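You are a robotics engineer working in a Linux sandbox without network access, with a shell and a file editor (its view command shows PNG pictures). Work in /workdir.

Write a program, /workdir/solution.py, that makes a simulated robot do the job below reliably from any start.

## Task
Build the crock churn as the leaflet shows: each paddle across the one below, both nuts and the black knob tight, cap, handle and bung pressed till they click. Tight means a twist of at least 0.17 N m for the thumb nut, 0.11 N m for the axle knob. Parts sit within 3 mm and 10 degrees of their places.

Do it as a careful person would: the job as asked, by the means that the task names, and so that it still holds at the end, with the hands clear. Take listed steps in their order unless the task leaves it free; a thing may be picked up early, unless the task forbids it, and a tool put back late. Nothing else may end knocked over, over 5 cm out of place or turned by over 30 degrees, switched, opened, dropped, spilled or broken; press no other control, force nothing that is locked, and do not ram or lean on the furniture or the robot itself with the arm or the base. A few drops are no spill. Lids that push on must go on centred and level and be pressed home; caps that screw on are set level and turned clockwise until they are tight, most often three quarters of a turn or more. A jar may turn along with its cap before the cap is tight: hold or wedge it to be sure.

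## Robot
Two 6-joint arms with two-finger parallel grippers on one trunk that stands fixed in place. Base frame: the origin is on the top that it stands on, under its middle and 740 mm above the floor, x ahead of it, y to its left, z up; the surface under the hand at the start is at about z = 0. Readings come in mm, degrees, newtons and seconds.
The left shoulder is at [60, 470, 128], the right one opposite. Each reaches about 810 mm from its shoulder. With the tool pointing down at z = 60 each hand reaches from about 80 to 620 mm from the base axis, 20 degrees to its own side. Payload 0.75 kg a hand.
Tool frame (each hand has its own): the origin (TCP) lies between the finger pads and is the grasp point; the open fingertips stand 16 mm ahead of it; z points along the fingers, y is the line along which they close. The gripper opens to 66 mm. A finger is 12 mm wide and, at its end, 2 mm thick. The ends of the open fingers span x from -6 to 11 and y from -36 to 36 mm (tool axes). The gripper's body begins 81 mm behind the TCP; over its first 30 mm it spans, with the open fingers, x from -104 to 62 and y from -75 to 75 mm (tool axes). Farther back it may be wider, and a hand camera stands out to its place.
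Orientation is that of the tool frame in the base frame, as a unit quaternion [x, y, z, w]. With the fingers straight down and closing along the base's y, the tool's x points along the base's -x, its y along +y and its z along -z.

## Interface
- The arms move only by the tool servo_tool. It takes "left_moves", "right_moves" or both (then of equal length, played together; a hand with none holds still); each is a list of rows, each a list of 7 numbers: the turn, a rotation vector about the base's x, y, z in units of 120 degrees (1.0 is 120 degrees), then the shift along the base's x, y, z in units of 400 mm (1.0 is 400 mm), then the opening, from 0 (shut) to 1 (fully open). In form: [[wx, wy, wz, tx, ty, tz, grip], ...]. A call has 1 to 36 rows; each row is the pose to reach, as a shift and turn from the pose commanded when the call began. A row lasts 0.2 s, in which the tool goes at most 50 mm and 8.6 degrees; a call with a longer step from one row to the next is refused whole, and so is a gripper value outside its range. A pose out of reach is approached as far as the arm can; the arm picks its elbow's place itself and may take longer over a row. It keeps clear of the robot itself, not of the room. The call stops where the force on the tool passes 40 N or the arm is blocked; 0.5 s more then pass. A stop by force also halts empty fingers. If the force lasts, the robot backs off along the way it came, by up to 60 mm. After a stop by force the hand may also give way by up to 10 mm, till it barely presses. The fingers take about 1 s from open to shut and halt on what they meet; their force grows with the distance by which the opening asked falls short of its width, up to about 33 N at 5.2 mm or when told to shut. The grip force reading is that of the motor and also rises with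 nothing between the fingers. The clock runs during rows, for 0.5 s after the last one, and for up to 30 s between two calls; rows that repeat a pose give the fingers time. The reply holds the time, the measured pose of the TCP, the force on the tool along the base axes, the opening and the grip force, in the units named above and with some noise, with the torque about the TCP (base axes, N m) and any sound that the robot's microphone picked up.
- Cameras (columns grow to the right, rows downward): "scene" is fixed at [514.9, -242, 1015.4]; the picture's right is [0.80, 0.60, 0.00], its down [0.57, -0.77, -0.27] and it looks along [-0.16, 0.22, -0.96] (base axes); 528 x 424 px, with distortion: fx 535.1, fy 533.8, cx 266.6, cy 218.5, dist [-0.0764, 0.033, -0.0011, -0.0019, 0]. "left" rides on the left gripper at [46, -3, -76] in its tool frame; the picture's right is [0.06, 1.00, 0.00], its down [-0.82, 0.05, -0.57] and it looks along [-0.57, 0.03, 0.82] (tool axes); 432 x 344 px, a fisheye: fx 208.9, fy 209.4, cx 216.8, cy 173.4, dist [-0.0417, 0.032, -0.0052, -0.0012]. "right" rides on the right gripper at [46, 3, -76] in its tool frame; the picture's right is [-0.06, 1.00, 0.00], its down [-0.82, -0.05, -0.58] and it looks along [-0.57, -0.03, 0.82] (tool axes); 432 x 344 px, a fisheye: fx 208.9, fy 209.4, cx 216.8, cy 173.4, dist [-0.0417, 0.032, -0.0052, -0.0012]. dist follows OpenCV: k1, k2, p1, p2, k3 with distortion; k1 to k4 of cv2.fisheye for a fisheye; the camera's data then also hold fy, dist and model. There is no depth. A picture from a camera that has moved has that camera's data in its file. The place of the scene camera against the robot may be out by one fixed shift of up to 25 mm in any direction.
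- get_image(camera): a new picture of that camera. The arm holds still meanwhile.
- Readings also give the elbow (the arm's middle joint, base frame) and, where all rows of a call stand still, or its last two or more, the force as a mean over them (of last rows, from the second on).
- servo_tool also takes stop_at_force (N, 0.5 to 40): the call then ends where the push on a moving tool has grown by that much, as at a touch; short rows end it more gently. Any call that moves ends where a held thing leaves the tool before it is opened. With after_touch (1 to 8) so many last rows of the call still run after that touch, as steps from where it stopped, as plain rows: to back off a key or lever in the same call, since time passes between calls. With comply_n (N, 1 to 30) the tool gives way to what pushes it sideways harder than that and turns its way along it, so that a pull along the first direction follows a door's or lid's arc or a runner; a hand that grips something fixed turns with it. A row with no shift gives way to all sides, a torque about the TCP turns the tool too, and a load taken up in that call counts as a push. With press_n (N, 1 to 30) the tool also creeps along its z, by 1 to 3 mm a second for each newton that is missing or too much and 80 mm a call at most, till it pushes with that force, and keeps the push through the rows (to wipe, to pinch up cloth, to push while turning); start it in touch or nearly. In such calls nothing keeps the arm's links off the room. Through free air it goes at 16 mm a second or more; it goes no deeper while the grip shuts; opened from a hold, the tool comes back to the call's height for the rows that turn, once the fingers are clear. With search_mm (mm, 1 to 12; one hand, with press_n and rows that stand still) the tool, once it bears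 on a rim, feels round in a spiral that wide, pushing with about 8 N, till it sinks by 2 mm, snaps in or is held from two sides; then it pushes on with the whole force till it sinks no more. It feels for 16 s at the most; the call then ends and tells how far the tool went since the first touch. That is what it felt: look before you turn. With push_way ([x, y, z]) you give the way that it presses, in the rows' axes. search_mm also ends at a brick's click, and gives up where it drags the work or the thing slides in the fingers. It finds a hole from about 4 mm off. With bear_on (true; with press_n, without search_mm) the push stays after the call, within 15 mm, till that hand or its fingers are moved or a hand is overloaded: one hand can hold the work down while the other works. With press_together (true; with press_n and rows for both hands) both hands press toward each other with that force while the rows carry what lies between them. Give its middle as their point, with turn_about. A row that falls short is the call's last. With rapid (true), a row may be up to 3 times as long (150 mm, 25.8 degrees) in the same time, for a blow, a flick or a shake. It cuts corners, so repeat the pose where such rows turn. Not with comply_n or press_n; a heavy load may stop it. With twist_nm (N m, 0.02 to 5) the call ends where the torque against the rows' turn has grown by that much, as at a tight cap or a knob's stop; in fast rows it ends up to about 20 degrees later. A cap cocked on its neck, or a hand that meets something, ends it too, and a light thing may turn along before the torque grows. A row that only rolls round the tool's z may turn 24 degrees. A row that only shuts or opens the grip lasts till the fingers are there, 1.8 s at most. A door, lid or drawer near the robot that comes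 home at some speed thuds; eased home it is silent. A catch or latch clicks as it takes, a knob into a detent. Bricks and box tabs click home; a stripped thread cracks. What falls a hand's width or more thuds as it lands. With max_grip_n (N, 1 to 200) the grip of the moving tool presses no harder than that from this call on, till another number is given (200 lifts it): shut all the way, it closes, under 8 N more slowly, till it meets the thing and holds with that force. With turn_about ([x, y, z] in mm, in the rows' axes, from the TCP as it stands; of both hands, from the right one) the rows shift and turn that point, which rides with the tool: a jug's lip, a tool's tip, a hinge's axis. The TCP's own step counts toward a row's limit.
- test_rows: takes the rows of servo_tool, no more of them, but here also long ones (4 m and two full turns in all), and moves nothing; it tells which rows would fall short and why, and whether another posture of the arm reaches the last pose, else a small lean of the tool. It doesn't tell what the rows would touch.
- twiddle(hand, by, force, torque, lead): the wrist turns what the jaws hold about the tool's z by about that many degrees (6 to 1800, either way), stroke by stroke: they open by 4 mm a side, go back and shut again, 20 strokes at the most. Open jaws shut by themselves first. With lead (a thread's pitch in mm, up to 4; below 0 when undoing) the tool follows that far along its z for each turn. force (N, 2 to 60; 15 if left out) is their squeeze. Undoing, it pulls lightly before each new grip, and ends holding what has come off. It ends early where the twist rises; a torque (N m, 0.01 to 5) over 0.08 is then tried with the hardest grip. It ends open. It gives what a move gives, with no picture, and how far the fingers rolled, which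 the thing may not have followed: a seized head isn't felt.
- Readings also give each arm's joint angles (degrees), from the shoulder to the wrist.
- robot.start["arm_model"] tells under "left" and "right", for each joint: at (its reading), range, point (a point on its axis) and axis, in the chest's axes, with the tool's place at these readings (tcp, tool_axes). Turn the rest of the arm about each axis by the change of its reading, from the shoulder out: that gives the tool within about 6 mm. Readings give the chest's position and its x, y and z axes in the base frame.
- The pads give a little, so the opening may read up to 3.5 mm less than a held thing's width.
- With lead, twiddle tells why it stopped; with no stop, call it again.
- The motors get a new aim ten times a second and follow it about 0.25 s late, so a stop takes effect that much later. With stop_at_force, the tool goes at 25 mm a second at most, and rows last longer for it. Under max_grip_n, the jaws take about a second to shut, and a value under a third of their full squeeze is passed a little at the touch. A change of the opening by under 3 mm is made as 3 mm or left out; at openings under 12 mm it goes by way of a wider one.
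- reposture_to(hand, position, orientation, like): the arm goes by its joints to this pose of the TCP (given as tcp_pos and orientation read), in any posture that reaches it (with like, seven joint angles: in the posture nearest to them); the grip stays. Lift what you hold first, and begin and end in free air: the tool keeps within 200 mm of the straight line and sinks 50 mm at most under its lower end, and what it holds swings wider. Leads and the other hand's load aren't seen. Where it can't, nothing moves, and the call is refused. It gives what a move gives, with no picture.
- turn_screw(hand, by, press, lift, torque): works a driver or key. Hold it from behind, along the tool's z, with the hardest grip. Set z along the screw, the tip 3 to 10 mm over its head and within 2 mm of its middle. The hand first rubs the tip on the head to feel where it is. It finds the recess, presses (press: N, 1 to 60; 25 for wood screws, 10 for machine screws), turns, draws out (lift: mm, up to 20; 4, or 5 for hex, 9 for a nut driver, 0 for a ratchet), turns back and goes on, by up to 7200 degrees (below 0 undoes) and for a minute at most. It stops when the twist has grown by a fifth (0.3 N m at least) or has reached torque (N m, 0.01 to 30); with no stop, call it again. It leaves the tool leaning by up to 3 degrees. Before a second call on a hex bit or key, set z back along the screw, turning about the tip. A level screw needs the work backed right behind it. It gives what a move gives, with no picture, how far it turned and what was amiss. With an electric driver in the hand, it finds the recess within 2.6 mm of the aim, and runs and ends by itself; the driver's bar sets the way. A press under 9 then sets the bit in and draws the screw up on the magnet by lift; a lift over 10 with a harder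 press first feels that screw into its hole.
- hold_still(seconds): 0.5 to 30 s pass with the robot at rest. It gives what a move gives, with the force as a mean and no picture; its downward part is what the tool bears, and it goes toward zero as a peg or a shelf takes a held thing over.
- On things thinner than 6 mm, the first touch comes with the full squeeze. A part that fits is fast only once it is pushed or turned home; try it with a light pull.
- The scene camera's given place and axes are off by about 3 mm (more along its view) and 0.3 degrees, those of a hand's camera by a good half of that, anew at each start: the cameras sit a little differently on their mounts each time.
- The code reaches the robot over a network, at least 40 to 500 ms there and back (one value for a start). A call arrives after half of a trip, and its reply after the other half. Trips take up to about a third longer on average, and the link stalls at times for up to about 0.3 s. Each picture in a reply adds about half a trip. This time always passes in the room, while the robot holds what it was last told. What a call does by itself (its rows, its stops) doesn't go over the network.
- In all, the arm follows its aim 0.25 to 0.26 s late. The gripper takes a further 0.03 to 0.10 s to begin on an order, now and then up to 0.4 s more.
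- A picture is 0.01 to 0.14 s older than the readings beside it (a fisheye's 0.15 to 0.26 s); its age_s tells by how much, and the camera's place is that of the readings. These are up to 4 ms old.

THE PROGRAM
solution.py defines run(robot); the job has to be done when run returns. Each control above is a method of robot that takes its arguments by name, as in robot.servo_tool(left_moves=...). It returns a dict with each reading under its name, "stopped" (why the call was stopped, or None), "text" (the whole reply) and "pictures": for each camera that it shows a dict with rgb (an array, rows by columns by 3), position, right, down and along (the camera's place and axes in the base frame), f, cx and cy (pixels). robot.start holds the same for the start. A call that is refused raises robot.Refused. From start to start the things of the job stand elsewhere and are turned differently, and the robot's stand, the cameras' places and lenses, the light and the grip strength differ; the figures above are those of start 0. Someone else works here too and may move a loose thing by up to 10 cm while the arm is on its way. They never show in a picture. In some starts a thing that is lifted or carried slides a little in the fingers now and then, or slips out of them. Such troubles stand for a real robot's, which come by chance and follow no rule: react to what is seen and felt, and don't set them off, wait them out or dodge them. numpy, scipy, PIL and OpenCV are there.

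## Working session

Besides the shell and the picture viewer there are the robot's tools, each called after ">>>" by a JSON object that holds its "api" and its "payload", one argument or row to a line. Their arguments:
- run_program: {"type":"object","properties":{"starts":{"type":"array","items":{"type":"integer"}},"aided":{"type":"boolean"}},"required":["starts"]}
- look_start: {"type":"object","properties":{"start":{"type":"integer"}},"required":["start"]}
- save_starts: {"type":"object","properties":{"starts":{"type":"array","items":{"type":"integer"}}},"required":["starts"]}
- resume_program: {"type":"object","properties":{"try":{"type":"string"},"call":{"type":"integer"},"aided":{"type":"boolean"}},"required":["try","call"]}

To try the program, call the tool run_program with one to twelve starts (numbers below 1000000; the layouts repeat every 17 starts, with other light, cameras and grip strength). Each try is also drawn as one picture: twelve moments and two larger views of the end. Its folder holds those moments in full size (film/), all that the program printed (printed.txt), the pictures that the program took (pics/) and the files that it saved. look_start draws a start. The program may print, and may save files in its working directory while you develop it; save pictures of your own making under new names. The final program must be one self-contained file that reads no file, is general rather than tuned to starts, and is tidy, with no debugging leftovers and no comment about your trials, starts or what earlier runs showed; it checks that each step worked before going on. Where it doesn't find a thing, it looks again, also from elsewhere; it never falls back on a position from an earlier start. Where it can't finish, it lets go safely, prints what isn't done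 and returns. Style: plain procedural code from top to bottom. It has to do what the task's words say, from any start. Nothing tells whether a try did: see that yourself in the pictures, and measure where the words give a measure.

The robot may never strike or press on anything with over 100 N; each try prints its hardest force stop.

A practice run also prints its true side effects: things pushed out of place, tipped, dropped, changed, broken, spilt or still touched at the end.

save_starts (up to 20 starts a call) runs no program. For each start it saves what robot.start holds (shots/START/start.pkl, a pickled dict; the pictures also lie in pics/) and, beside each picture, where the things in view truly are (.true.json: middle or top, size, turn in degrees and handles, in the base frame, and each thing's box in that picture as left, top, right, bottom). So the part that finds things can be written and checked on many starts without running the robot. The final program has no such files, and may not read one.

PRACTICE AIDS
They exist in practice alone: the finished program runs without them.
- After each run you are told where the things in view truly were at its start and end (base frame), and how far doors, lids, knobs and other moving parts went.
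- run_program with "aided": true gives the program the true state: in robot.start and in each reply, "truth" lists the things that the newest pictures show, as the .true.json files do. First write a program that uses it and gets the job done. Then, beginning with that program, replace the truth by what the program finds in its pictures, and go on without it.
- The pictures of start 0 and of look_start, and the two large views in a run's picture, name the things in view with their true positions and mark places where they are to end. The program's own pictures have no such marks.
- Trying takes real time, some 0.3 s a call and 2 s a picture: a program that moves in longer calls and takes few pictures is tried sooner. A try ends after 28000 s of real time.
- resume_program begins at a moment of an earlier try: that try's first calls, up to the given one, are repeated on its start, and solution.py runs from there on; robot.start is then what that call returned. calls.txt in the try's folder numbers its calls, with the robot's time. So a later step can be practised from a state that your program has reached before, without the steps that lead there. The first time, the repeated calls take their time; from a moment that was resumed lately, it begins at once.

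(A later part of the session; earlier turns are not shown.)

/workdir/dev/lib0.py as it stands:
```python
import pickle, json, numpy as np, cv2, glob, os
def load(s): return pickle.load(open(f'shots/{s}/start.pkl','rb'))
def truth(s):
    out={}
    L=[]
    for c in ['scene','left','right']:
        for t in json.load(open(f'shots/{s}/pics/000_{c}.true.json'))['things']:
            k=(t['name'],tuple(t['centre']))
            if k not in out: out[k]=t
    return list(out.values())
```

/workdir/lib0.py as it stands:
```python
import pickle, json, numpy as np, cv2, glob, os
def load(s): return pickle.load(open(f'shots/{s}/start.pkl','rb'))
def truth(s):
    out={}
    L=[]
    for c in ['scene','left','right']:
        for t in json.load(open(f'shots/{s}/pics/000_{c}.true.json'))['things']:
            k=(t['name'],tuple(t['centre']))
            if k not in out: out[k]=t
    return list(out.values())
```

```bash
cd /workdir; cat src/60_grasp.py src/70_build.py
```

```text
# ---------------------------------------------------------------- choosing a grasp, taking up and setting down

SLIP = np.array([2, .4, 2, .03, .08, .08])             # how far a thing may sit from where the fingers were set on it


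def leans_to(most):
    return np.radians([0] + [s * a for a in range(6, most + 1, 6) for s in (1, -1)])


def pose_cost(hand, T, points, world, lift):
    """What it costs to have the tool at T and to lift it from there; inf where that cannot be."""
    qs = [joints(hand, T[:3, 3] + dz * UP, T[:3, :3]) for dz in (0, lift)]
    spare = min(arm_room(hand, q) for q in qs)
    clear = room(apply(T, points), world) if spare > 0 else 0
    if clear < 2:
        return np.inf
    return np.degrees(np.arccos(min(-T[2, 2], 1))) + 40 / min(clear, 12) + 100 / min(spare + 2, 20) + 2 * qs[0][5] ** 2


def jaws_free(shape, G, gap):
    """How far the fingers stay from the other parts of the thing that they grip."""
    return distance(shape['beside'], apply(inv(G), hand_points(gap)[:60])).min() if 'beside' in shape else 99


def grasp_costs(hand, thing, W, gap, lift, leans, falls=(0,), shove=False):
    """What each grasp of a thing at W costs, by jaws and lean, and how far above W the hand has to stay.
    With shove, the closing fingers may turn the thing."""
    shape = thing['shape']
    world, points = obstacles(thing, W), hand_points(gap)
    costs = np.full((len(shape['jaws']), len(leans)), np.inf)
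    stays = np.zeros(costs.shape)
    for i, j in np.ndindex(costs.shape):
        G = grasp(shape, np.radians(shape['jaws'][i]), leans[j])
        T = W @ inv(G)
        if not can_reach(hand, raised(T, falls[-1])) or apply(inv(G), points)[:, 2].min() < shape['floor'] + 1:
            continue
        free = jaws_free(shape, G, gap if shove else shape['width'])
        for fall in falls if free > (2 if shove else .3) else ():
            costs[i, j] = pose_cost(hand, raised(T, fall), points, world, lift - fall) + fall / 4 + 12 / (2 + min(free, 6))
            stays[i, j] = fall
            if np.isfinite(costs[i, j]):
                break
    return costs, stays


def plan_direct(thing, W, job):
    """The best hand and grasp for taking a thing from W straight to its seat."""
    shape, ways, leans = thing['shape'], [dict(cost=np.inf)], leans_to(job['lean'])
    jaws = np.array(shape['jaws'])
    turns = jaws[None] - jaws[:, None]
    for hand in HANDS:
        if hand not in job['costs']:
            job['costs'][hand] = grasp_costs(hand, thing, seat(job), shape['width'] + 8, job['clear'] + 22, leans, job['falls'])
        put, stays = job['costs'][hand]
        if np.isfinite(put.min()):
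            take = grasp_costs(hand, thing, W, shape['width'] + 18, 45, leans)[0]
            total = take[:, None] + put[None] + np.where(turns % (shape['period'] or 1), np.inf, 0)[..., None]
            i, k, j = np.unravel_index(total.argmin(), total.shape)
            ways.append(dict(cost=total[i, k, j], hand=hand, grasp=grasp(shape, np.radians(jaws[i]), leans[j]),
                             gap=shape['width'] + 18, turn=np.radians(turns[i, k]), fall=stays[k, j]))
    return min(ways, key=lambda way: way['cost'])


def plan_fetch(thing):
    """The easiest grasp of a thing by any hand, however it leans."""
    shape, ways, leans = thing['shape'], [], leans_to(54)
    gap = 66 if 'beside' in shape else shape['width'] + 22
    for hand in HANDS:
        take = grasp_costs(hand, thing, where(thing), gap, 45, leans, shove=True)[0]
        i, j = np.unravel_index(take.argmin(), take.shape)
        ways.append(dict(cost=take[i, j], hand=hand, grasp=grasp(shape, np.radians(shape['jaws'][i]), leans[j]), gap=gap))
    return min(ways, key=lambda way: way['cost'])


def free_spots(thing, job):
    """Places on the board, or on the plate while that lies there, from which a thing is easily brought to its seat."""
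    grid = np.stack(np.meshgrid(np.arange(0, 800, 10.), np.arange(-500, 500, 10.), [S['x'][39]]), -1).reshape(-1, 3)
    grid = grid[[cv2.pointPolygonTest(S['board'], (x, y), True) > -25 for x, y, _ in grid]]
    free = np.min([distance(solids, apply(U, grid)) for solids, U in obstacles(thing)], 0) - thing['shape']['size']
    far = np.min([np.linalg.norm(grid - S[hand]['shoulder'], axis=1) for hand in HANDS if np.isfinite(job['costs'][hand][0].min())], 0)
    stretch = np.linalg.norm(grid - S[thing['hand']]['shoulder'], axis=1)
    spots = []
    for k in np.argsort(np.maximum(far, 500) + np.maximum(stretch, 540) - np.minimum(free, 40)):
        if free[k] > 15 and len(spots) < 6 and all(norm(grid[k] - p) > 25 for p in spots):
            spots.append(grid[k])
    plate = part('plate')
    return spots + [apply(where(plate), (x, 0, 10)) for x in (-48, 48) if plate['state'] == 'lying' and plate is not thing]


def plan_spot(thing, job):
    """Where to set a held thing down so that it can be taken up well."""
    shape, points, puts = thing['shape'], hand_points(thing['shape']['width'] + 14), []
    for p in free_spots(thing, job):
        world, here = obstacles(thing, pose(p)), []
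        for yaw in np.radians(ANY):
            spot = flat(*p, yaw)
            if room(apply(spot, body_points(thing)), world) > 12:
                here.append((pose_cost(thing['hand'], spot @ inv(thing['pose']), points, world, 45), spot))
        puts += sorted(here, key=lambda put: put[0])[:3 if shape['period'] else 1]
    puts = [(cost / 3 + plan_direct(thing, spot, job)['cost'], spot) for cost, spot in puts if np.isfinite(cost)]
    return min(puts + [(np.inf, None)], key=lambda put: put[0])


def use(hand):
    """Get the other arm out of the way."""
    park(HANDS[1 - HANDS.index(hand)])


def turned_free(shape, G):
    """A grasp after the closing fingers have turned the thing till they are clear of its other parts."""
    turns = sorted(np.radians(range(-60, 61, 3)), key=abs)
    return next((G @ flat(yaw=a) for a in turns if jaws_free(shape, G @ flat(yaw=a), shape['width']) > 0), G)


def take_up(thing, way):
    hand, shape, G = way['hand'], thing['shape'], way['grasp']
    arm, clear = S[hand], shape['top'] + 3 - shape['floor']
    use(hand)
    travel(hand, raised(where(thing) @ inv(G), max(45, clear + 15)), grip=way['gap'] / 66)
    if not see_lying(look(hand), thing, 25, 20):
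        raise Trouble('the %s is not where it was' % thing['name'])
    come_above(hand, where(thing) @ inv(G), clear, 15)
    if not see_lying(look(hand), thing, 6, 6):
        raise Trouble('the %s is not where it was' % thing['name'])
    T = where(thing) @ inv(G)
    settle(hand, T, PINCH, clear, .6)
    dip(hand, (tool(hand) - T)[2, 3], 5, learn=False)
    G = inv(tool(hand)) @ where(thing)
    set_jaws(hand, 0)
    if abs(arm['gap'] + 1.5 - shape['width']) > 4:
        raise Trouble('the fingers missed the %s' % thing['name'])
    G[1, 3] -= apply(G, np.r_[shape.get('at', (0, 0)), shape['floor'] + 8])[1]
    thing.update(state='held', hand=hand, pose=turned_free(shape, G))
    arm['held'] = thing
    go(hand, raised(T, 30), 10)
    see_held(look(hand), thing, SLIP)


def let_go(thing, state, W, gap):
    hand = thing['hand']
    set_jaws(hand, gap)
    S[hand]['held'] = None
    thing.update(state=state, pose=inv(base() if state == 'built' else flat(z=S['x'][39])) @ W)


def set_down(thing, spot):
    hand = thing['hand']
    travel(hand, raised(spot, 25) @ inv(thing['pose']))
    go(hand, raised(spot, 4) @ inv(thing['pose']), 10)
    go(hand, raised(spot, -3) @ inv(thing['pose']), 3, learn=False)
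    W = where(thing)
    let_go(thing, 'lying', flat(W[0, 3], W[1, 3], spot[2, 3], yaw_of(W)), thing['shape']['width'] + 14)
    go(hand, raised(tool(hand), 40), 12)


# ---------------------------------------------------------------- putting the parts together

def part(name, k=0):
    return [t for t in S['things'] if t['name'] == name][k]


def new_job(how, name, on, rel, entry, clear, lean=18, falls=(0,), bite=3, twist=0.):
    return dict(locals(), costs={})


def seat(job):
    return where(part(job['on'])) @ job['rel']


def over(thing, job, height):
    """The tool's pose with the held thing so high over its seat."""
    return seat(job) @ flat(z=height, yaw=job['turn']) @ inv(thing['pose'])


def height_of(thing, job):
    return (inv(seat(job)) @ where(thing))[2, 3]


def fetch(thing, job):
    way = plan_direct(thing, where(thing), job)
    if not np.isfinite(way['cost']):
        way = plan_fetch(thing)
        if not np.isfinite(way['cost']):
            raise Trouble('no hand can reach the %s' % thing['name'])
        take_up(thing, way)
        set_down(thing, plan_spot(thing, job)[1])
        way = plan_direct(thing, where(thing), job)
    job.update(turn=way['turn'], fall=way['fall'])
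    take_up(thing, way)


def see_built(view, thing, spread):
    T, score = measure(view, thing, spread, learn=False)
    if score > GOOD:
        thing['pose'] = inv(base()) @ T
    return score


def sight(thing, job, radius=0):
    view = look(thing['hand'])
    see_held(view, thing, SLIP / 2)
    see_landmark(view, radius)
    if job['on'] in PLAY:
        see_built(view, part(job['on']), PLAY[job['on']])


PLAY = dict(shaft=np.array([.3, .3, .3, .02, .02, .05]), wheel=np.array([.5, .5, .3, .01, .01, .1]))


def bring(thing, job):
    hand = thing['hand']
    loosen(1.5)
    travel(hand, over(thing, job, job['clear'] + 24))
    sight(thing, job, 20)
    come_above(hand, over(thing, job, job['clear']), 8)
    sight(thing, job)


def engage(thing, job):
    """Lower the held thing past the mouth of its seat; where it stands on the rim, lift, look and try beside."""
    hand, entry, foot = thing['hand'], job['entry'], thing['pose'][:3, 3]
    for dx, dy in ((0, 0), (0, 0), (.8, 0), (-.8, 0), (0, .8), (0, -.8), (1.6, 0), (-1.6, 0)):
        side = pose(tool(hand)[:3, :3] @ (dx, dy, 0))
        if job['clear'] > entry + 10:
            settle(hand, side @ over(thing, job, job['clear']), foot, 8, 1)
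            come_above(hand, side @ over(thing, job, entry), 8, 5)
        settle(hand, side @ over(thing, job, entry), foot, job['clear'] - entry + 6)
        dip(hand, height_of(thing, job) - entry + 7, learn=False)
        if height_of(thing, job) < entry - job['bite']:
            return
        go(hand, side @ over(thing, job, job['clear'] + 20), 6, learn=False)
        come_above(hand, over(thing, job, job['clear']), 8)
        sight(thing, job)
    raise Trouble('the %s does not go on' % thing['name'])


def release(thing, job):
    hand = thing['hand']
    let_go(thing, 'built', seat(job) @ flat(yaw=job['turn']), thing['shape']['width'] + 8)
    go(hand, raised(tool(hand), job['clear'] - job['fall'] + 20), 12, learn=False)


def slide_on(thing, job):
    bring(thing, job)
    engage(thing, job)
    T = tool(thing['hand'])
    go(thing['hand'], raised(T, (job['fall'] or -3) - height_of(thing, job)), 5, learn=False)
    release(thing, job)


def roll(hand, by, step=22):
    """Roll the tool by so many degrees, clockwise from behind. Gives the torque that its motor ends with."""
    arm, n = S[hand], int(abs(by) / step) + 1
    axis = chain(hand, arm['aim'])[3][:, 2]
    rows = [[*(axis * by / 120 * (i + 1) / n).tolist(), 0, 0, 0, arm['grip']] for i in range(n)]
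    reply = note(S['robot'].servo_tool(**{hand + '_moves': rows}))
    arm['aim'] = arm['aim'] + np.eye(6)[5] * np.radians(by)
    if fell_short(reply):
        lose_aim(hand)
    return -np.array(reply[hand + '_wrist_torque']) @ axis


def wind_back(hand):
    """Roll the open fingers back as far as they go. Gives what the wrist's own friction reads on the way."""
    by = -155 - np.degrees(S[hand]['aim'][5])
    n = int(abs(by) / 109) + 1
    return [-roll(hand, by / n) for _ in range(n) if by < -10]


def straddle(thing, job):
    """Set the open fingers evenly round a part that sits on its thread."""
    hand = thing['hand']
    if S[hand].get('lost'):
        go(hand, raised(tool(hand), 35), 9)
        reposture(hand, S[hand]['q'])
    loosen(1.5)
    view = look(hand)
    see_landmark(view)
    if see_built(view, thing, np.array([1.5, 1.5, 1.5, .02, .02, .01])) < GOOD:
        raise Trouble('the %s is not on its thread' % thing['name'])
    T = pose(np.r_[where(thing)[:2, 3], seat(job)[2, 3] + 20.5], about(2, yaw_of(tool(hand))) @ about(0, np.pi))
    off = apart(tool(hand), T)
    if norm(off[:2]) > 4 or abs(off[2]) > 3.2 or norm(off[3:]) > np.radians(2.2):
        go(hand, raised(tool(hand), max(18 - off[2], 1)), 9, learn=False)
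        come_above(hand, T, 10)
        settle(hand, T, PINCH, 10, .6)
        dip(hand, (tool(hand) - T)[2, 3], learn=False)
    if norm(apart(tool(hand), T)[:2]) > .9:
        follow(hand, [S[hand]['q'] + (wrist_for(hand, T, PINCH) - S[hand]['q']) * (0, 0, 0, 1, 1, 0)] * 2, learn=False)


def spin(hand, friction):
    """One quick stroke with a light grip; false if it met resistance."""
    set_jaws(hand, 0, max_grip_n=11)
    gap = S[hand]['gap']
    for _ in range(4):
        if roll(hand, 76) - friction > .13 or abs(S[hand]['gap'] - gap + .7) > 1.6 or S[hand].get('lost'):
            return False
    return True


def tighten(hand, twist, friction):
    """One stroke in small steps with a firm grip; true once the twist is reached."""
    set_jaws(hand, 0, max_grip_n=22)
    felt, hard = [0, 0], 0
    while S[hand]['aim'][5] < 2.6 and not S[hand].get('lost') and hard < 12:
        felt.append(roll(hand, 3 if felt[-1] > .075 else 11) - friction)
        hard += felt[-1] > .1
        if min(felt[-2:]) > twist or felt[-1] > twist + .07:
            return True
    return False


def screw_on(thing, job):
    hand, gap = thing['hand'], thing['shape']['width'] + 12
    bring(thing, job)
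    engage(thing, job)
    let_go(thing, 'built', seat(job) @ flat(z=height_of(thing, job)), gap)
    friction, free, tight = [], True, False
    for _ in range(16):
        friction += wind_back(hand)
        straddle(thing, job)
        if free and height_of(thing, job) > 2:
            free = spin(hand, np.median(friction or [.14]))
        else:
            free, tight = True, tighten(hand, job['twist'], np.median(friction))
        set_jaws(hand, gap, max_grip_n=200)
        if tight:
            break
    go(hand, raised(tool(hand), 30), 10, learn=False)
    if not tight:
        raise Trouble('the %s does not get tight' % thing['name'])


def bear_down(hand, force):
    """Lead shoulder and elbow so that the tool bears straight down with about that force; the wrist keeps its aim."""
    arm = S[hand]
    lever = np.array([chain(hand, arm['q'] + e)[2][2] - chain(hand, arm['q'])[2][2] for e in np.eye(6)[1:3] * 1e-5]) / 1e-2
    aim = arm['aim'].copy()
    aim[1:3] = arm['q'][1:3] + arm['lag'][1:3, 0] - force * lever / STIFFNESS
    return send(hand, spaced(hand, list(np.linspace(arm['aim'], aim, 5)[1:])) + [aim] * 2)


def press_on(thing, job):
    hand = thing['hand']
    bring(thing, job)
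    S['clicked'] = False
    engage(thing, job)
    for force in range(4, 80, 4):
        reply = bear_down(hand, force)
        if S['clicked'] and not TEST or reply['stopped'] or reply[hand + '_wrist_force'][2] > 33:
            break
    bear_down(hand, 0)
    if not S['clicked']:
        raise Trouble('the %s does not click' % thing['name'])
    release(thing, job)


def mesh_on(thing, job):
    """Slide the wheel on; where its teeth stand on the pinion's, rock it till it sinks."""
    hand = thing['hand']
    bring(thing, job)
    engage(thing, job)
    go(hand, raised(tool(hand), -3 - height_of(thing, job)), 4, learn=False)
    for by in (6, -12, 18, -24, 30, -36, 42):
        if height_of(thing, job) < 5:
            break
        roll(hand, by, 4)
    go(hand, over(thing, job, -3), 3, learn=False)
    release(thing, job)


def jobs():
    return ([new_job(slide_on, 'shaft', 'crock', flat(z=8), 14, 14)]
            + [new_job(slide_on, 'paddle', 'shaft', flat(z=19.5 + 13 * i, yaw=i * np.pi / 2), 78.5 - 13 * i, 88.5 - 13 * i, 6,
                       range(0, 41, 5)) for i in range(4)]
            + [new_job(slide_on, 'plate', 'crock', flat(z=84.5), 20, 32)]
            + [new_job(screw_on, 'nut', 'crock', flat(x, 0, 95), 9, 9, 0, bite=1.5, twist=.22) for x in (-70, 70)]
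            + [new_job(slide_on, 'pinion', 'shaft', flat(z=86), 12, 22, 6),
               new_job(press_on, 'cap', 'shaft', flat(z=98), 10, 10, 6),
               new_job(mesh_on, 'wheel', 'plate', flat(0, 45.5, 10), 21, 31),
               new_job(screw_on, 'knob', 'plate', flat(0, 45.5, 31), 10, 10, 0, bite=1.5, twist=.16),
               new_job(press_on, 'handle', 'wheel', flat(0, 23.7, 8), 12.5, 26, 6),
               new_job(press_on, 'bung', 'plate', flat(0, -37.1, 12), 9.6, 9.6, 6)])
```

```bash
cd /workdir; cat dev/env.py dev/truthworld.py dev/spy.py dev/h.py dev/e12.py dev/e13.py; ls shots/0 shots/0/pics; cat shots/0/pics/*scene*.true.json | head -c 5000
```

```text
import pickle,glob,sys,json,time
for _f in sorted(glob.glob('/workdir/src/*.py')): exec(compile(open(_f).read(),_f,'exec'))
np.set_printoptions(suppress=True,precision=2,linewidth=200)
def loadrun(run):
    L=pickle.load(open(f'/workdir/runs/{run}/log.pkl','rb')); out=[]; last=None
    for i,(n,k,o) in enumerate(L):
        if 'left_tcp_pos' in o: last=o
        if n=='get_image':
            v=as_view(o['pictures'][k['camera']]); v.update(hand=k['camera'],reply=last,truth=o.get('truth'),call=i); out.append(v)
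    return L,out
def zoom(rgb,box,sc):
    x0,y0,x1,y1=box
    return cv2.resize(rgb[y0:y1,x0:x1],None,fx=sc,fy=sc,interpolation=cv2.INTER_CUBIC)[...,::-1].copy()
def overlay(v,items,size=440,half=None,label=''):
    uvs=[seen_edges(v,it[0],it[1],it[2] if len(it)>2 else ())[1] for it in items]; uv=np.vstack(uvs)
    if len(uv)==0: uv=np.array([[216.,172]])
    c=(uv.min(0)+uv.max(0))/2; H,W=v['rgb'].shape[:2]; h=int(half or min(np.ptp(uv,axis=0).max()/2+10,H/2))
    x0=int(np.clip(c[0]-h,0,W-2*h)); y0=int(np.clip(c[1]-h,0,H-2*h)); sc=size/(2*h)
    im=zoom(v['rgb'],(x0,y0,x0+2*h,y0+2*h),sc)
    for u,col in zip(uvs,[(0,255,0),(255,0,255),(255,255,0),(0,0,255)]*9):
        for a,b in u: cv2.circle(im,(int(round((a-x0+.5)*sc-.5)),int(round((b-y0+.5)*sc-.5))),1,col,-1)
    cv2.putText(im,label,(3,14),0,.5,(0,255,255),1)
    return im
def tile(ims,cols,out='/workdir/pics/a.png'):
    H=max(i.shape[0] for i in ims); W=max(i.shape[1] for i in ims)
    ims=[cv2.copyMakeBorder(i,0,H-i.shape[0],0,W-i.shape[1],0) for i in ims]
    while len(ims)%cols: ims.append(ims[0]*0)
    cv2.imwrite(out,np.vstack([np.hstack(ims[i:i+cols]) for i in range(0,len(ims),cols)]))
def tr(truth,name): return [t for t in truth if name in t['name']]
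def tpose(t): return flat(t['centre'][0],t['centre'][1],t['foot_top_z'][0],np.radians(t['yaw']))
def bundle(make,par,free,items,reaches=(2.5,2,1.5,1.2,1.2),verbose=True):
    """items: [view,T,spread,prior]; fits dims and poses"""
    global shaded
    par=dict(par); par0=dict(par); real=shaded
    for reach in reaches:
        A=np.eye(len(free))*.3; b=np.array([par0[k]-par[k] for k in free])*.3; keep=[]
        for it in items:
            v,T,spread,prior=it
            eye=inv(T)[:3,3]; rec=[]
            def sh(s,P,e): rec.append(real(s,P,e)); return rec[-1]
            shaded=sh; E=outline(make(par),eye); shaded=lambda s,P,e: rec[0]
            uv=pixels(v,apply(T,E[:,:3])); al=pixels(v,apply(T,E[:,:3]+.1*E[:,3:]))-uv; n=al[:,::-1]*(1,-1)/(np.linalg.norm(al,axis=1)[:,None]+1e-12)
            Jp=np.column_stack([((pixels(v,apply(T,outline(make({**par,k:par[k]+1e-6}),eye)[:,:3]))-uv)*n).sum(1)/1e-6 for k in free])
            shaded=real
            J=np.column_stack([((pixels(v,apply(nudged(T,d),E[:,:3]))-uv)*n).sum(1)/1e-3 for d in np.eye(6)*1e-3])
            ok=sample(v['clear'],uv,cv2.INTER_NEAREST)>0
            off,st=nearest_edges(v,uv,n,reach); w=ok*np.clip((st-5)/25,0,1)/(1+(off/(.3*reach))**2)/.25
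            K=np.diag(1/np.square(spread)); H=J.T@(J*w[:,None])+K; g=J.T@(w*off)+K@apart(T,prior); X=J.T@(Jp*w[:,None])
            A+=Jp.T@(Jp*w[:,None])-X.T@np.linalg.solve(H,X); b+=Jp.T@(w*off)-X.T@np.linalg.solve(H,g); keep.append((H,g,X))
        d=np.linalg.solve(A,b)
        for k,x in zip(free,d): par[k]+=x
        for it,(H,g,X) in zip(items,keep): it[1]=nudged(it[1],np.linalg.solve(H,g-X@d))
    if verbose: print(' '.join('%s=%.2f(%.2f)'%(k,par[k],s) for k,s in zip(free,np.sqrt(np.diag(inv(A))))))
    return par
def loadfits(run):
    L=pickle.load(open(f'/workdir/runs/{run}/log.pkl','rb')); F=pickle.load(open(f'/workdir/runs/{run}/fits.pkl','rb')); out=[]; views={}
    for f in F:
        if not f['name'] or not f['cam']: continue
        c=f['call']
        while f['cam'] not in L[c][2].get('pictures',{}): c-=1
        if c not in views:
            v=as_view(L[c][2]['pictures'][f['cam']]); v['clear']=np.unpackbits(f['clear'])[:v['clear'].size].reshape(v['clear'].shape); v['truth']=L[c][2].get('truth'); views[c]=v
        f['view']=views[c]; f['run']=run; f['others']=[(SHAPES[n],U) for n,U in f['others'] if n]; out.append(f)
    return L,out
def showfits(F,cols=5,size=380,half=None):
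    tile([overlay(f['view'],[(SHAPES[f['name']],f['T'],f['others'])],size,half,'#%d %s %.2f'%(f['call'],f['name'],f['score'])) for f in F],cols)
def tcrop(L,c,name,size=330,mm=30,k=0):
    o=L[c][2]; cam=list(o['pictures'])[0]; pic=o['pictures'][cam]; t=[t for t in o.get('truth',[]) if name in t['name']]
    if len(t)<=k: return None
    X=apply(inv(camera_pose(pic)),t[k]['centre']); cx,cy=pixels(pic,X).round().astype(int); h=int(mm*pic['f']/norm(X))+8
    rgb=cv2.copyMakeBorder(pic['rgb'],200,200,200,200,0); x0,y0=cx-h+200,cy-h+200
    im=zoom(rgb,(x0,y0,x0+2*h,y0+2*h),size/(2*h)); cv2.putText(im,str(c),(3,14),0,.5,(0,255,255),1); return im
NAMES={'churn crock':'crock','gear plate':'plate','churn paddle':'paddle','dasher shaft':'shaft','brass pinion':'pinion','crank wheel':'wheel','thumb nut':'nut','shaft cap':'cap','axle knob':'knob','crank handle':'handle','cork bung':'bung','crock churn leaflet':'leaflet'}
def world_from_truth(truth):
    S['things']=[]
    for t in truth:
        n=NAMES.get(t['name'])
        if not n: continue
        x,y=t['centre'][:2]; yaw=np.radians(t['yaw']); z=t['foot_top_z'][0]-10
        if n=='crock':
            S['x'][36:39]=x,y,yaw; S['cov'][36,36]=S['cov'][37,37]=16; S['cov'][38,38]=.02**2
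            S['landmark']=th=dict(name=n,shape=SHAPES[n],pose=np.eye(4),state='built')
        else: th=dict(name=n,shape=SHAPES[n],pose=flat(x,y,z,yaw),state='fixed' if n=='leaflet' else 'lying')
        if n=='leaflet': S['leaflet']=th
        S['things'].append(th)
    S['things'].append(dict(name='socket',shape=SHAPES['socket'],pose=part('shaft')['pose'].copy(),state='fixed'))
    S['things'].append(dict(name='rack',shape=SHAPES['rack'],pose=part('plate')['pose'].copy(),state='fixed'))
    S['board']=cv2.convexHull(np.array([where(t)[:2,3] for t in S['things'] if t['state']=='lying'],np.float32))
import pickle, os, time
LOG=[]
class Spy:
    def __init__(s, r):
        s.r=r; s.start=r.start; s.Refused=r.Refused
        LOG.append(('start',{},r.start))
    def __getattr__(s, n):
        f=getattr(s.r,n)
        def g(**k):
            o=f(**k); LOG.append((n,k,o)); return o
        return g
def dump():
    pickle.dump(LOG,open('log.pkl','wb'))
np.set_printoptions(suppress=True,precision=2,linewidth=200)
import traceback, glob
_out=open('trace.txt','w',buffering=1); _print=print
def print(*a,**k): _print(*a,**k,file=_out)
def now(): return S['reply']['time_s']
def B(T): 
    D=inv(base())@T; return '[%.1f %.1f %.1f | tilt %.1f %.1f yaw %.1f]'%(*D[:3,3],*np.degrees(D[:2,2]),np.degrees(yaw_of(D)))
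def key(r): return '%.2f_%.1f_%.1f'%(r['time_s'],r['left_tcp_pos'][0],r['right_tcp_pos'][0])
def checkpoint(tag):
    note(S['robot'].hold_still(seconds=.5))
    d={k:v for k,v in S.items() if k not in('robot',)}
    pickle.dump(d,open('/workdir/ck/%s.pkl'%key(S['reply']),'wb')); print('== CHECKPOINT',tag,'call',S['calls0']+len(LOG)-1,'t',now()); dump()
def restore(robot):
    if robot.start['time_s']>0:
        num=lambda k:np.array([float(x) for x in k.split('_')]); me=num(key(robot.start))
        f=min(glob.glob('/workdir/ck/*.pkl'),key=lambda f:norm((num(os.path.basename(f)[:-4])-me)*(5,1,1))); print('restore',f,me)
        S.update(pickle.load(open(f,'rb')))
        for t in S['things']: t['shape']=SHAPES[t['name']]
        return True
def traced(name,show):
    f=globals()[name]
    def g(*a,**k):
        r=f(*a,**k)
        try: print('%6.1f #%d %s %s'%(now(),len(LOG)-1,name,show(r,*a,**k)))
        except Exception as e: print(name,'?',repr(e))
        return r
    globals()[name]=g
def truths(name=None):
    for n,k,o in LOG[::-1]:
        if n=='get_image' and o.get('truth'):
            c=[t for t in o['truth'] if t['name']=='churn crock']
            if c: S['tc']=flat(*c[0]['centre'][:2],10,np.radians(c[0]['yaw']))
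            if 'tc' not in S: return ''
            return '; '.join('%s %s yaw %.0f tilt %s z %s'%(NAMES[t['name']],apply(inv(S['tc']),t['centre'])[:2].round(1),wrap(t['yaw']-np.degrees(yaw_of(S['tc'])),360),t['tilt'],np.array(t['foot_top_z'])-10) for t in o['truth'] if t['name'] in NAMES and NAMES[t['name']]==name)
    return ''
def G_(T): 
    D=T@np.diag([1,-1,-1,1]); return '%s rot %s'%(T[:3,3].round(2),np.degrees(np.r_[D[:2,2],yaw_of(D)]).round(1))
def extra(r): return [l for l in r['text'].split('\n') if not l.startswith(('left_','right_','time_s','chest','truth')) and l.strip() and 'joints allow' not in l]
traced('see_lying',lambda r,v,t,*a:'%s %s %.2f %s'%(t['name'],r,t.get('score',0),B(where(t))))
traced('see_held',lambda r,v,t,*a:'%s %.2f %s gap %.1f'%(t['name'],r,G_(t['pose']),S[t['hand']]['gap']))
traced('see_landmark',lambda r,*a:'%.2f %s'%(r,np.r_[S['x'][36:38],np.degrees(S['x'][38]),S['x'][39]].round(1)))
traced('see_built',lambda r,v,t,*a:'%s %.2f %s'%(t['name'],r,B(where(t))))
traced('settle',lambda r,h,T,p,*a:'%.2f askew %s'%(r,np.degrees(apart(tool(h,wrist_for(h,T,p)),T)[3:]).round(1)))
def held_(h):
    t=S[h]['held']; return B(where(t)) if t else 'tool '+B(tool(h))
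traced('dip',lambda r,h,d,*a,**k:'%.1f -> %s F %s %s'%(d,held_(h),r[h+'_wrist_force'],extra(r) or ''))
traced('come_above',lambda r,h,T,d,*a:'dq %s'%(np.degrees(S[h]['q']-above(h,T,d)).round(2),))
def _go(r,h,T,*a,**k):
    t=S[h]['held']
    return '%s miss %s F %s %s %s'%(h,(inv(base())[:3,:3]@(tool(h)[:3,3]-T[:3,3])).round(1),r[h+'_wrist_force'],B(where(t)) if t else '',extra(r) or '')
traced('go',_go)
traced('travel',lambda r,h,T,**k:'%s miss %s'%(h,(tool(h)[:3,3]-T[:3,3]).round(1)))
traced('set_jaws',lambda r,h,g,**k:'%.1f -> %.1f %s'%(g,S[h]['gap'],extra(S['reply']) or ''))
traced('plan_direct',lambda r,*a:'%s %.0f'%(r.get('hand'),r['cost'])) if 0 else 0
def _roll(r,hand,by,**k):
    R=S['reply']; arm=S[hand]
    return 'by %.0f roll %.1f Tz %.2f gap %.1f gf %.1f tool %s %s'%(by,np.degrees(arm['q'][5]),r,arm['gap'],R[hand+'_grip_force'],B(tool(hand)),extra(R) or '')
traced('roll',_roll)
traced('straddle',lambda r,t,j:'tool %s TRUTH %s crock %s %.0f'%(B(tool(t['hand'])),truths(t['name'])[:60],S['tc'][:2,3],np.degrees(yaw_of(S['tc']))))
_send=send
def send(hand,aims,grips=None,**k):
    r=_send(hand,aims,grips,**k)
    if 'press_n' in k: print('%6.1f #%d press %s %s F %s gap %.1f %s'%(now(),len(LOG)-1,k['press_n'],held_(hand),r[hand+'_wrist_force'],S[hand]['gap'],extra(r)))
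    return r
traced('bear_down',lambda r,h,f:'%s %s F %s gap %.1f %s'%(f,held_(h),r[h+'_wrist_force'],S[h]['gap'],extra(r) or ''))
TEST=False
def begin(robot):
    robot=Spy(robot); S['robot']=robot; st=robot.start
    if restore(robot):
        S['calls0']=0; return
    for h in HANDS: new_arm(st,h)
    note(st); S['calls0']=0; S['done']=0
    start_filter(st); world_from_truth(st['truth'])
    for h in HANDS: reposture(h,S[h]['q'])
FITS=[]
_fit=fit
def fit(view,shape,T,spread,others=(),*a,**k):
    r=_fit(view,shape,T,spread,others,*a,**k)
    nm=lambda s:([n for n,x in SHAPES.items() if x is s]+[None])[0]
    FITS.append(dict(call=len(LOG)-1,name=nm(shape),T0=T,T=r[0],score=r[2],spread=spread,prior=k.get('prior'),others=[(nm(s),U) for s,U in others],clear=np.packbits(view['clear']),cam=view.get('name'),C=camera(view) if 'name' in view else None,base=base()))
    return r
_dump=dump
def dump():
    _dump(); pickle.dump(FITS,open('fits.pkl','wb'))
def run(robot):
    global TEST
    begin(robot)
    for n,job in enumerate(jobs()):
        if n<S['done'] or n in SKIP: continue
        try:
            if S['landmark']['name']=='crock' and n>=6:
                if not [t for t in S['things'] if t['name']=='rack']: S['things'].append(dict(name='rack',shape=SHAPES['rack'],pose=flat(z=-10)@base()@flat(-240,30,12),state='fixed'))
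                pl=part('plate'); v=look(pl['hand']); see_built(v,pl,np.array([1,1,1,.01,.01,.02]))
                S['landmark']=pl
            thing=min([t for t in S['things'] if t['name']==job['name'] and t['state']=='lying'],key=lambda t:norm((where(t)-seat(job))[:2,3]))
            print('-----',n,job['name']); TEST=job['name']=='bung'
            fetch(thing,job)
            job['how'](thing,job)
        except Exception:
            print(traceback.format_exc())
            try:
                look(thing['hand']); print('TRUTH',truths(job['name']))
                set_jaws(thing['hand'],thing['shape']['width']+10,max_grip_n=200); release(thing,job)
            except Exception: print(traceback.format_exc()); dump(); return
        v=look(thing['hand']); print('TRUTH',truths(job['name'])); see_landmark(v)
        S['done']=n+1; checkpoint(job['name'])
    dump()
SKIP=()
def run(robot):
    begin(robot)
    h='left' if S['x'][37]>0 else 'right'; arm=S[h]; use(h)
    T=pose(base()[:3,3]+(0,0,135),about(2,np.arctan2(*(base()[:3,3]-arm['shoulder'])[1::-1])+np.pi+.7)@about(0,np.pi)); travel(h,T)
    print(np.degrees(arm['q']))
    sg=np.array([-1,-1,1,-1,1,-1]) if h=='left' else np.array([1,-1,1,1,1,1]); A=lambda r:np.array(r[h+'_joint angles'])[[0,1,3,4,5,6]]*sg
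    A0=A(S['reply']); p0=read_pose(S['reply'],h)[0]
    def rep(tag,r): print('%-10s'%tag,'aim',np.degrees(arm['aim']-a0).round(2)[:5],'A',(A(r)-A0).round(1)[:5]+0,'p',(read_pose(r,h)[0]-p0).round(1))
    q0=arm['q'].copy(); a0=arm['aim'].copy(); e=np.radians(np.eye(6))
    for i in range(2): rep('hold',note(S['robot'].hold_still(seconds=.5)))
    for i in range(3): rep('still',send(h,[a0]*5))
    for i in range(8): rep('pitch+.1',send(h,[arm['aim']+.1*e[4]]))
    for i in range(8): rep('pitch-.1',send(h,[arm['aim']-.1*e[4]]))
    for i in range(4): rep('p.6slow',send(h,[a0+.6*e[4]*(f if i%2==0 else 1-f) for f in np.linspace(0,1,7)[1:]])); rep('  hold',note(S['robot'].hold_still(seconds=.5)))
    for i in range(4): rep('p.6step',send(h,[a0+.6*e[4]*(i%2==0)])); rep('  hold',note(S['robot'].hold_still(seconds=.5)))
    for i in range(4): rep('p.6step+5',send(h,[a0+.6*e[4]*(i%2==0)]*6))
    for i in range(4): rep('tw.6step',send(h,[a0+.6*e[3]*(i%2==0)]))
    for i in range(6): rep('up fast',send(h,[a0+2.5*e[1]*(f if i%2==0 else 1-f) for f in np.linspace(0,1,4)[1:]]))
    for i in range(6): rep('up slow',send(h,[a0+2.5*e[1]*(f if i%2==0 else 1-f) for f in np.linspace(0,1,13)[1:]]))
    for i in range(8): rep('bend-.15',send(h,[arm['aim']-.15*e[2]]))
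    for i in range(8): rep('az+.1',send(h,[arm['aim']+.1*e[0]]))
    dump()
shots/0:
pics
start.pkl

shots/0/pics:
000_left.json
000_left.png
000_left.true.json
000_right.json
000_right.png
000_right.true.json
000_scene.json
000_scene.png
000_scene.true.json
{"time_s": 0.0, "things": [{"name": "churn crock", "centre": [290.0, 31.0, 62.0], "size": [162.0, 116.0, 104.0], "yaw": 46.0, "tilt": 0, "foot_top_z": [10.0, 114.0], "box": [211, 148, 301, 220]}, {"name": "dasher shaft", "centre": [355.0, 170.0, 64.0], "size": [18.0, 18.0, 108.0], "yaw": 46.0, "tilt": 0, "foot_top_z": [10.0, 118.0], "box": [320, 134, 332, 159]}, {"name": "churn paddle", "centre": [139.0, -247.0, 17.0], "size": [88.0, 24.0, 13.0], "yaw": 46.0, "tilt": 0, "foot_top_z": [10.0, 23.0], "box": [82, 251, 129, 264]}, {"name": "churn paddle", "centre": [226.0, -158.0, 17.0], "size": [88.0, 24.0, 13.0], "yaw": 46.0, "tilt": 0, "foot_top_z": [10.0, 23.0], "box": [147, 244, 166, 252]}, {"name": "churn paddle", "centre": [183.0, -290.0, 17.0], "size": [88.0, 24.0, 13.0], "yaw": 46.0, "tilt": 0, "foot_top_z": [10.0, 23.0], "box": [84, 283, 132, 297]}, {"name": "churn paddle", "centre": [270.0, -201.0, 17.0], "size": [88.0, 24.0, 13.0], "yaw": 46.0, "tilt": 0, "foot_top_z": [10.0, 23.0], "box": [170, 272, 198, 286]}, {"name": "gear plate", "centre": [101.0, -121.0, 42.0], "size": [166.0, 118.0, 41.0], "yaw": 46.0, "tilt": 0, "foot_top_z": [22.0, 63.0], "box": [87, 159, 175, 194]}, {"name": "brass pinion", "centre": [441.0, 86.0, 16.0], "size": [28.0, 30.0, 12.0], "yaw": 46.0, "tilt": 0, "foot_top_z": [10.0, 22.0], "box": [328, 206, 344, 221]}, {"name": "crank wheel", "centre": [456.0, 246.0, 21.0], "size": [70.0, 69.0, 22.0], "yaw": 46.0, "tilt": 0, "foot_top_z": [10.0, 32.0], "box": [370, 140, 404, 173]}, {"name":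 "thumb nut", "centre": [491.0, 38.0, 16.0], "size": [25.0, 25.0, 12.0], "yaw": 46.0, "tilt": 0, "foot_top_z": [10.0, 22.0], "box": [337, 241, 350, 254]}, {"name": "thumb nut", "centre": [535.0, 82.0, 16.0], "size": [25.0, 25.0, 12.0], "yaw": 46.0, "tilt": 0, "foot_top_z": [10.0, 22.0], "box": [369, 235, 382, 249]}, {"name": "shaft cap", "centre": [484.0, 131.0, 17.0], "size": [18.0, 18.0, 14.0], "yaw": 46.0, "tilt": 0, "foot_top_z": [10.0, 24.0], "box": [362, 203, 372, 213]}, {"name": "axle knob", "centre": [578.0, 127.0, 16.0], "size": [25.0, 25.0, 12.0], "yaw": 46.0, "tilt": 0, "foot_top_z": [10.0, 22.0], "box": [400, 230, 414, 244]}, {"name": "crank handle", "centre": [620.0, 171.0, 35.0], "size": [19.0, 19.0, 50.0], "yaw": 46.0, "tilt": 0, "foot_top_z": [10.0, 60.0], "box": [432, 222, 449, 237]}, {"name": "cork bung", "centre": [549.0, 198.0, 21.0], "size": [24.0, 24.0, 21.0], "yaw": 46.0, "tilt": 0, "foot_top_z": [10.0, 31.0], "box": [408, 193, 421, 207]}, {"name": "crock churn leaflet", "centre": [169.0, 226.0, 133.0], "size": [420.0, 193.0, 265.0], "yaw": 45.0, "tilt": 0, "foot_top_z": [0.0, 265.0], "box": [135, -4, 383, 145]}]}
```

View /workdir/start0/pics/000_scene.png

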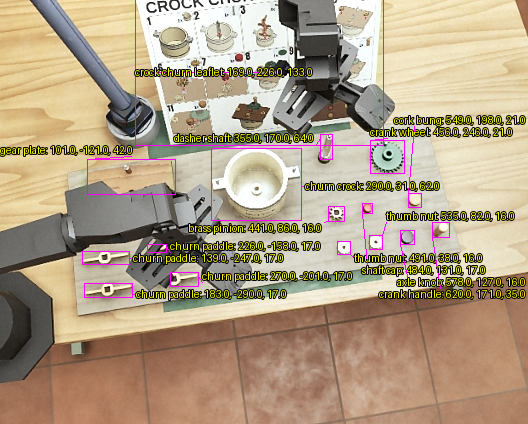

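```bash
cd /workdir; grep -h "bear_down\|-----\|Trouble:" runs/017_start0/trace.txt runs/017_start1/trace.txt | cut -c1-170; cat dev/plans.py
```

```text
----- 0 shaft
----- 1 paddle
----- 2 paddle
----- 3 paddle
----- 4 paddle
----- 5 plate
----- 6 nut
----- 7 nut
----- 8 pinion
<run_path>.Trouble: the pinion does not go on
----- 9 cap
<run_path>.Trouble: the cap does not go on
----- 10 wheel
----- 11 knob
<run_path>.Trouble: the knob does not go on
----- 12 handle
1500.2 #953 bear_down 4 [1.4 70.4 105.0 | tilt -0.0 -0.4 yaw -31.2] F [0.5, -2.1, 3.9] gap 14.8 
1502.0 #954 bear_down 8 [1.7 71.2 103.0 | tilt -0.2 -0.7 yaw -31.2] F [-0.2, -3.4, 12.1] gap 14.8 
1503.9 #955 bear_down 12 [1.8 71.6 102.2 | tilt -0.3 -0.8 yaw -31.2] F [2.9, -5.3, 18.3] gap 14.8 
1505.7 #956 bear_down 16 [2.9 74.8 93.3 | tilt -0.8 -2.1 yaw -31.1] F [-0.2, -1.0, 14.2] gap 14.5 ['heard: snap']
1507.6 #957 bear_down 0 [3.2 74.7 93.4 | tilt -0.9 -2.0 yaw -31.1] F [-1.7, 2.6, -1.9] gap 14.5 
----- 13 bung
<run_path>.Trouble: the bung does not go on
----- 0 shaft
----- 1 paddle
----- 2 paddle
----- 3 paddle
<run_path>.Trouble: the paddle is not where it was
<run_path>.Trouble: the paddle is not where it was
exec(open('dev/env.py').read()); exec(open('dev/truthworld.py').read())
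import lib0
def show(w,W): 
    if not np.isfinite(w['cost']): return 'NONE'
    T=inv(base())@W@inv(w['grasp']); U=W@inv(w['grasp']); q=joints(w['hand'],U[:3,3],U[:3,:3])
    return '%s cost %.0f lean %.0f toolx %.0f room %.0f'%(w['hand'],w['cost'],np.degrees(np.arcsin(-T[2,0])),np.degrees(yaw_of(T)),arm_room(w['hand'],q))
for s in map(int,sys.argv[1:]):
    st=lib0.load(s)
    for h in HANDS: new_arm(st,h)
    start_filter(st); world_from_truth(lib0.truth(s))
    print('start',s)
    for job in jobs():
        t0=time.time()
        c=[t for t in S['things'] if t['name']==job['name'] and t['state']=='lying']
        th=min(c,key=lambda t:norm((where(t)-seat(job))[:2,3])); at=(inv(base())@where(th))[:2,3].round()
        way=plan_direct(th,where(th),job); txt=''
        if not np.isfinite(way['cost']):
            r=plan_fetch(th); txt='relay '+show(r,where(th))
            if np.isfinite(r['cost']):
                th.update(state='held',hand=r['hand'],pose=turned_free(th['shape'],r['grasp']))
                cost,spot=plan_spot(th,job); txt+=' shoved %.0f'%np.degrees(yaw_of(inv(r['grasp'])@th['pose']))
                if spot is not None:
                    txt+=' to %s %.0f; '%((inv(base())@spot)[:3,3].round(),np.degrees(yaw_of(inv(base())@spot))); th.update(state='lying',pose=flat(z=-10)@spot); way=plan_direct(th,where(th),job)
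        print(job['name'],at,txt,show(way,where(th))+' turn %.0f fall %.0f'%(np.degrees(way['turn']),way['fall']) if np.isfinite(way['cost']) else 'NONE','%.1fs'%(time.time()-t0))
        th.update(state='built',pose=inv(base())@seat(job))
```

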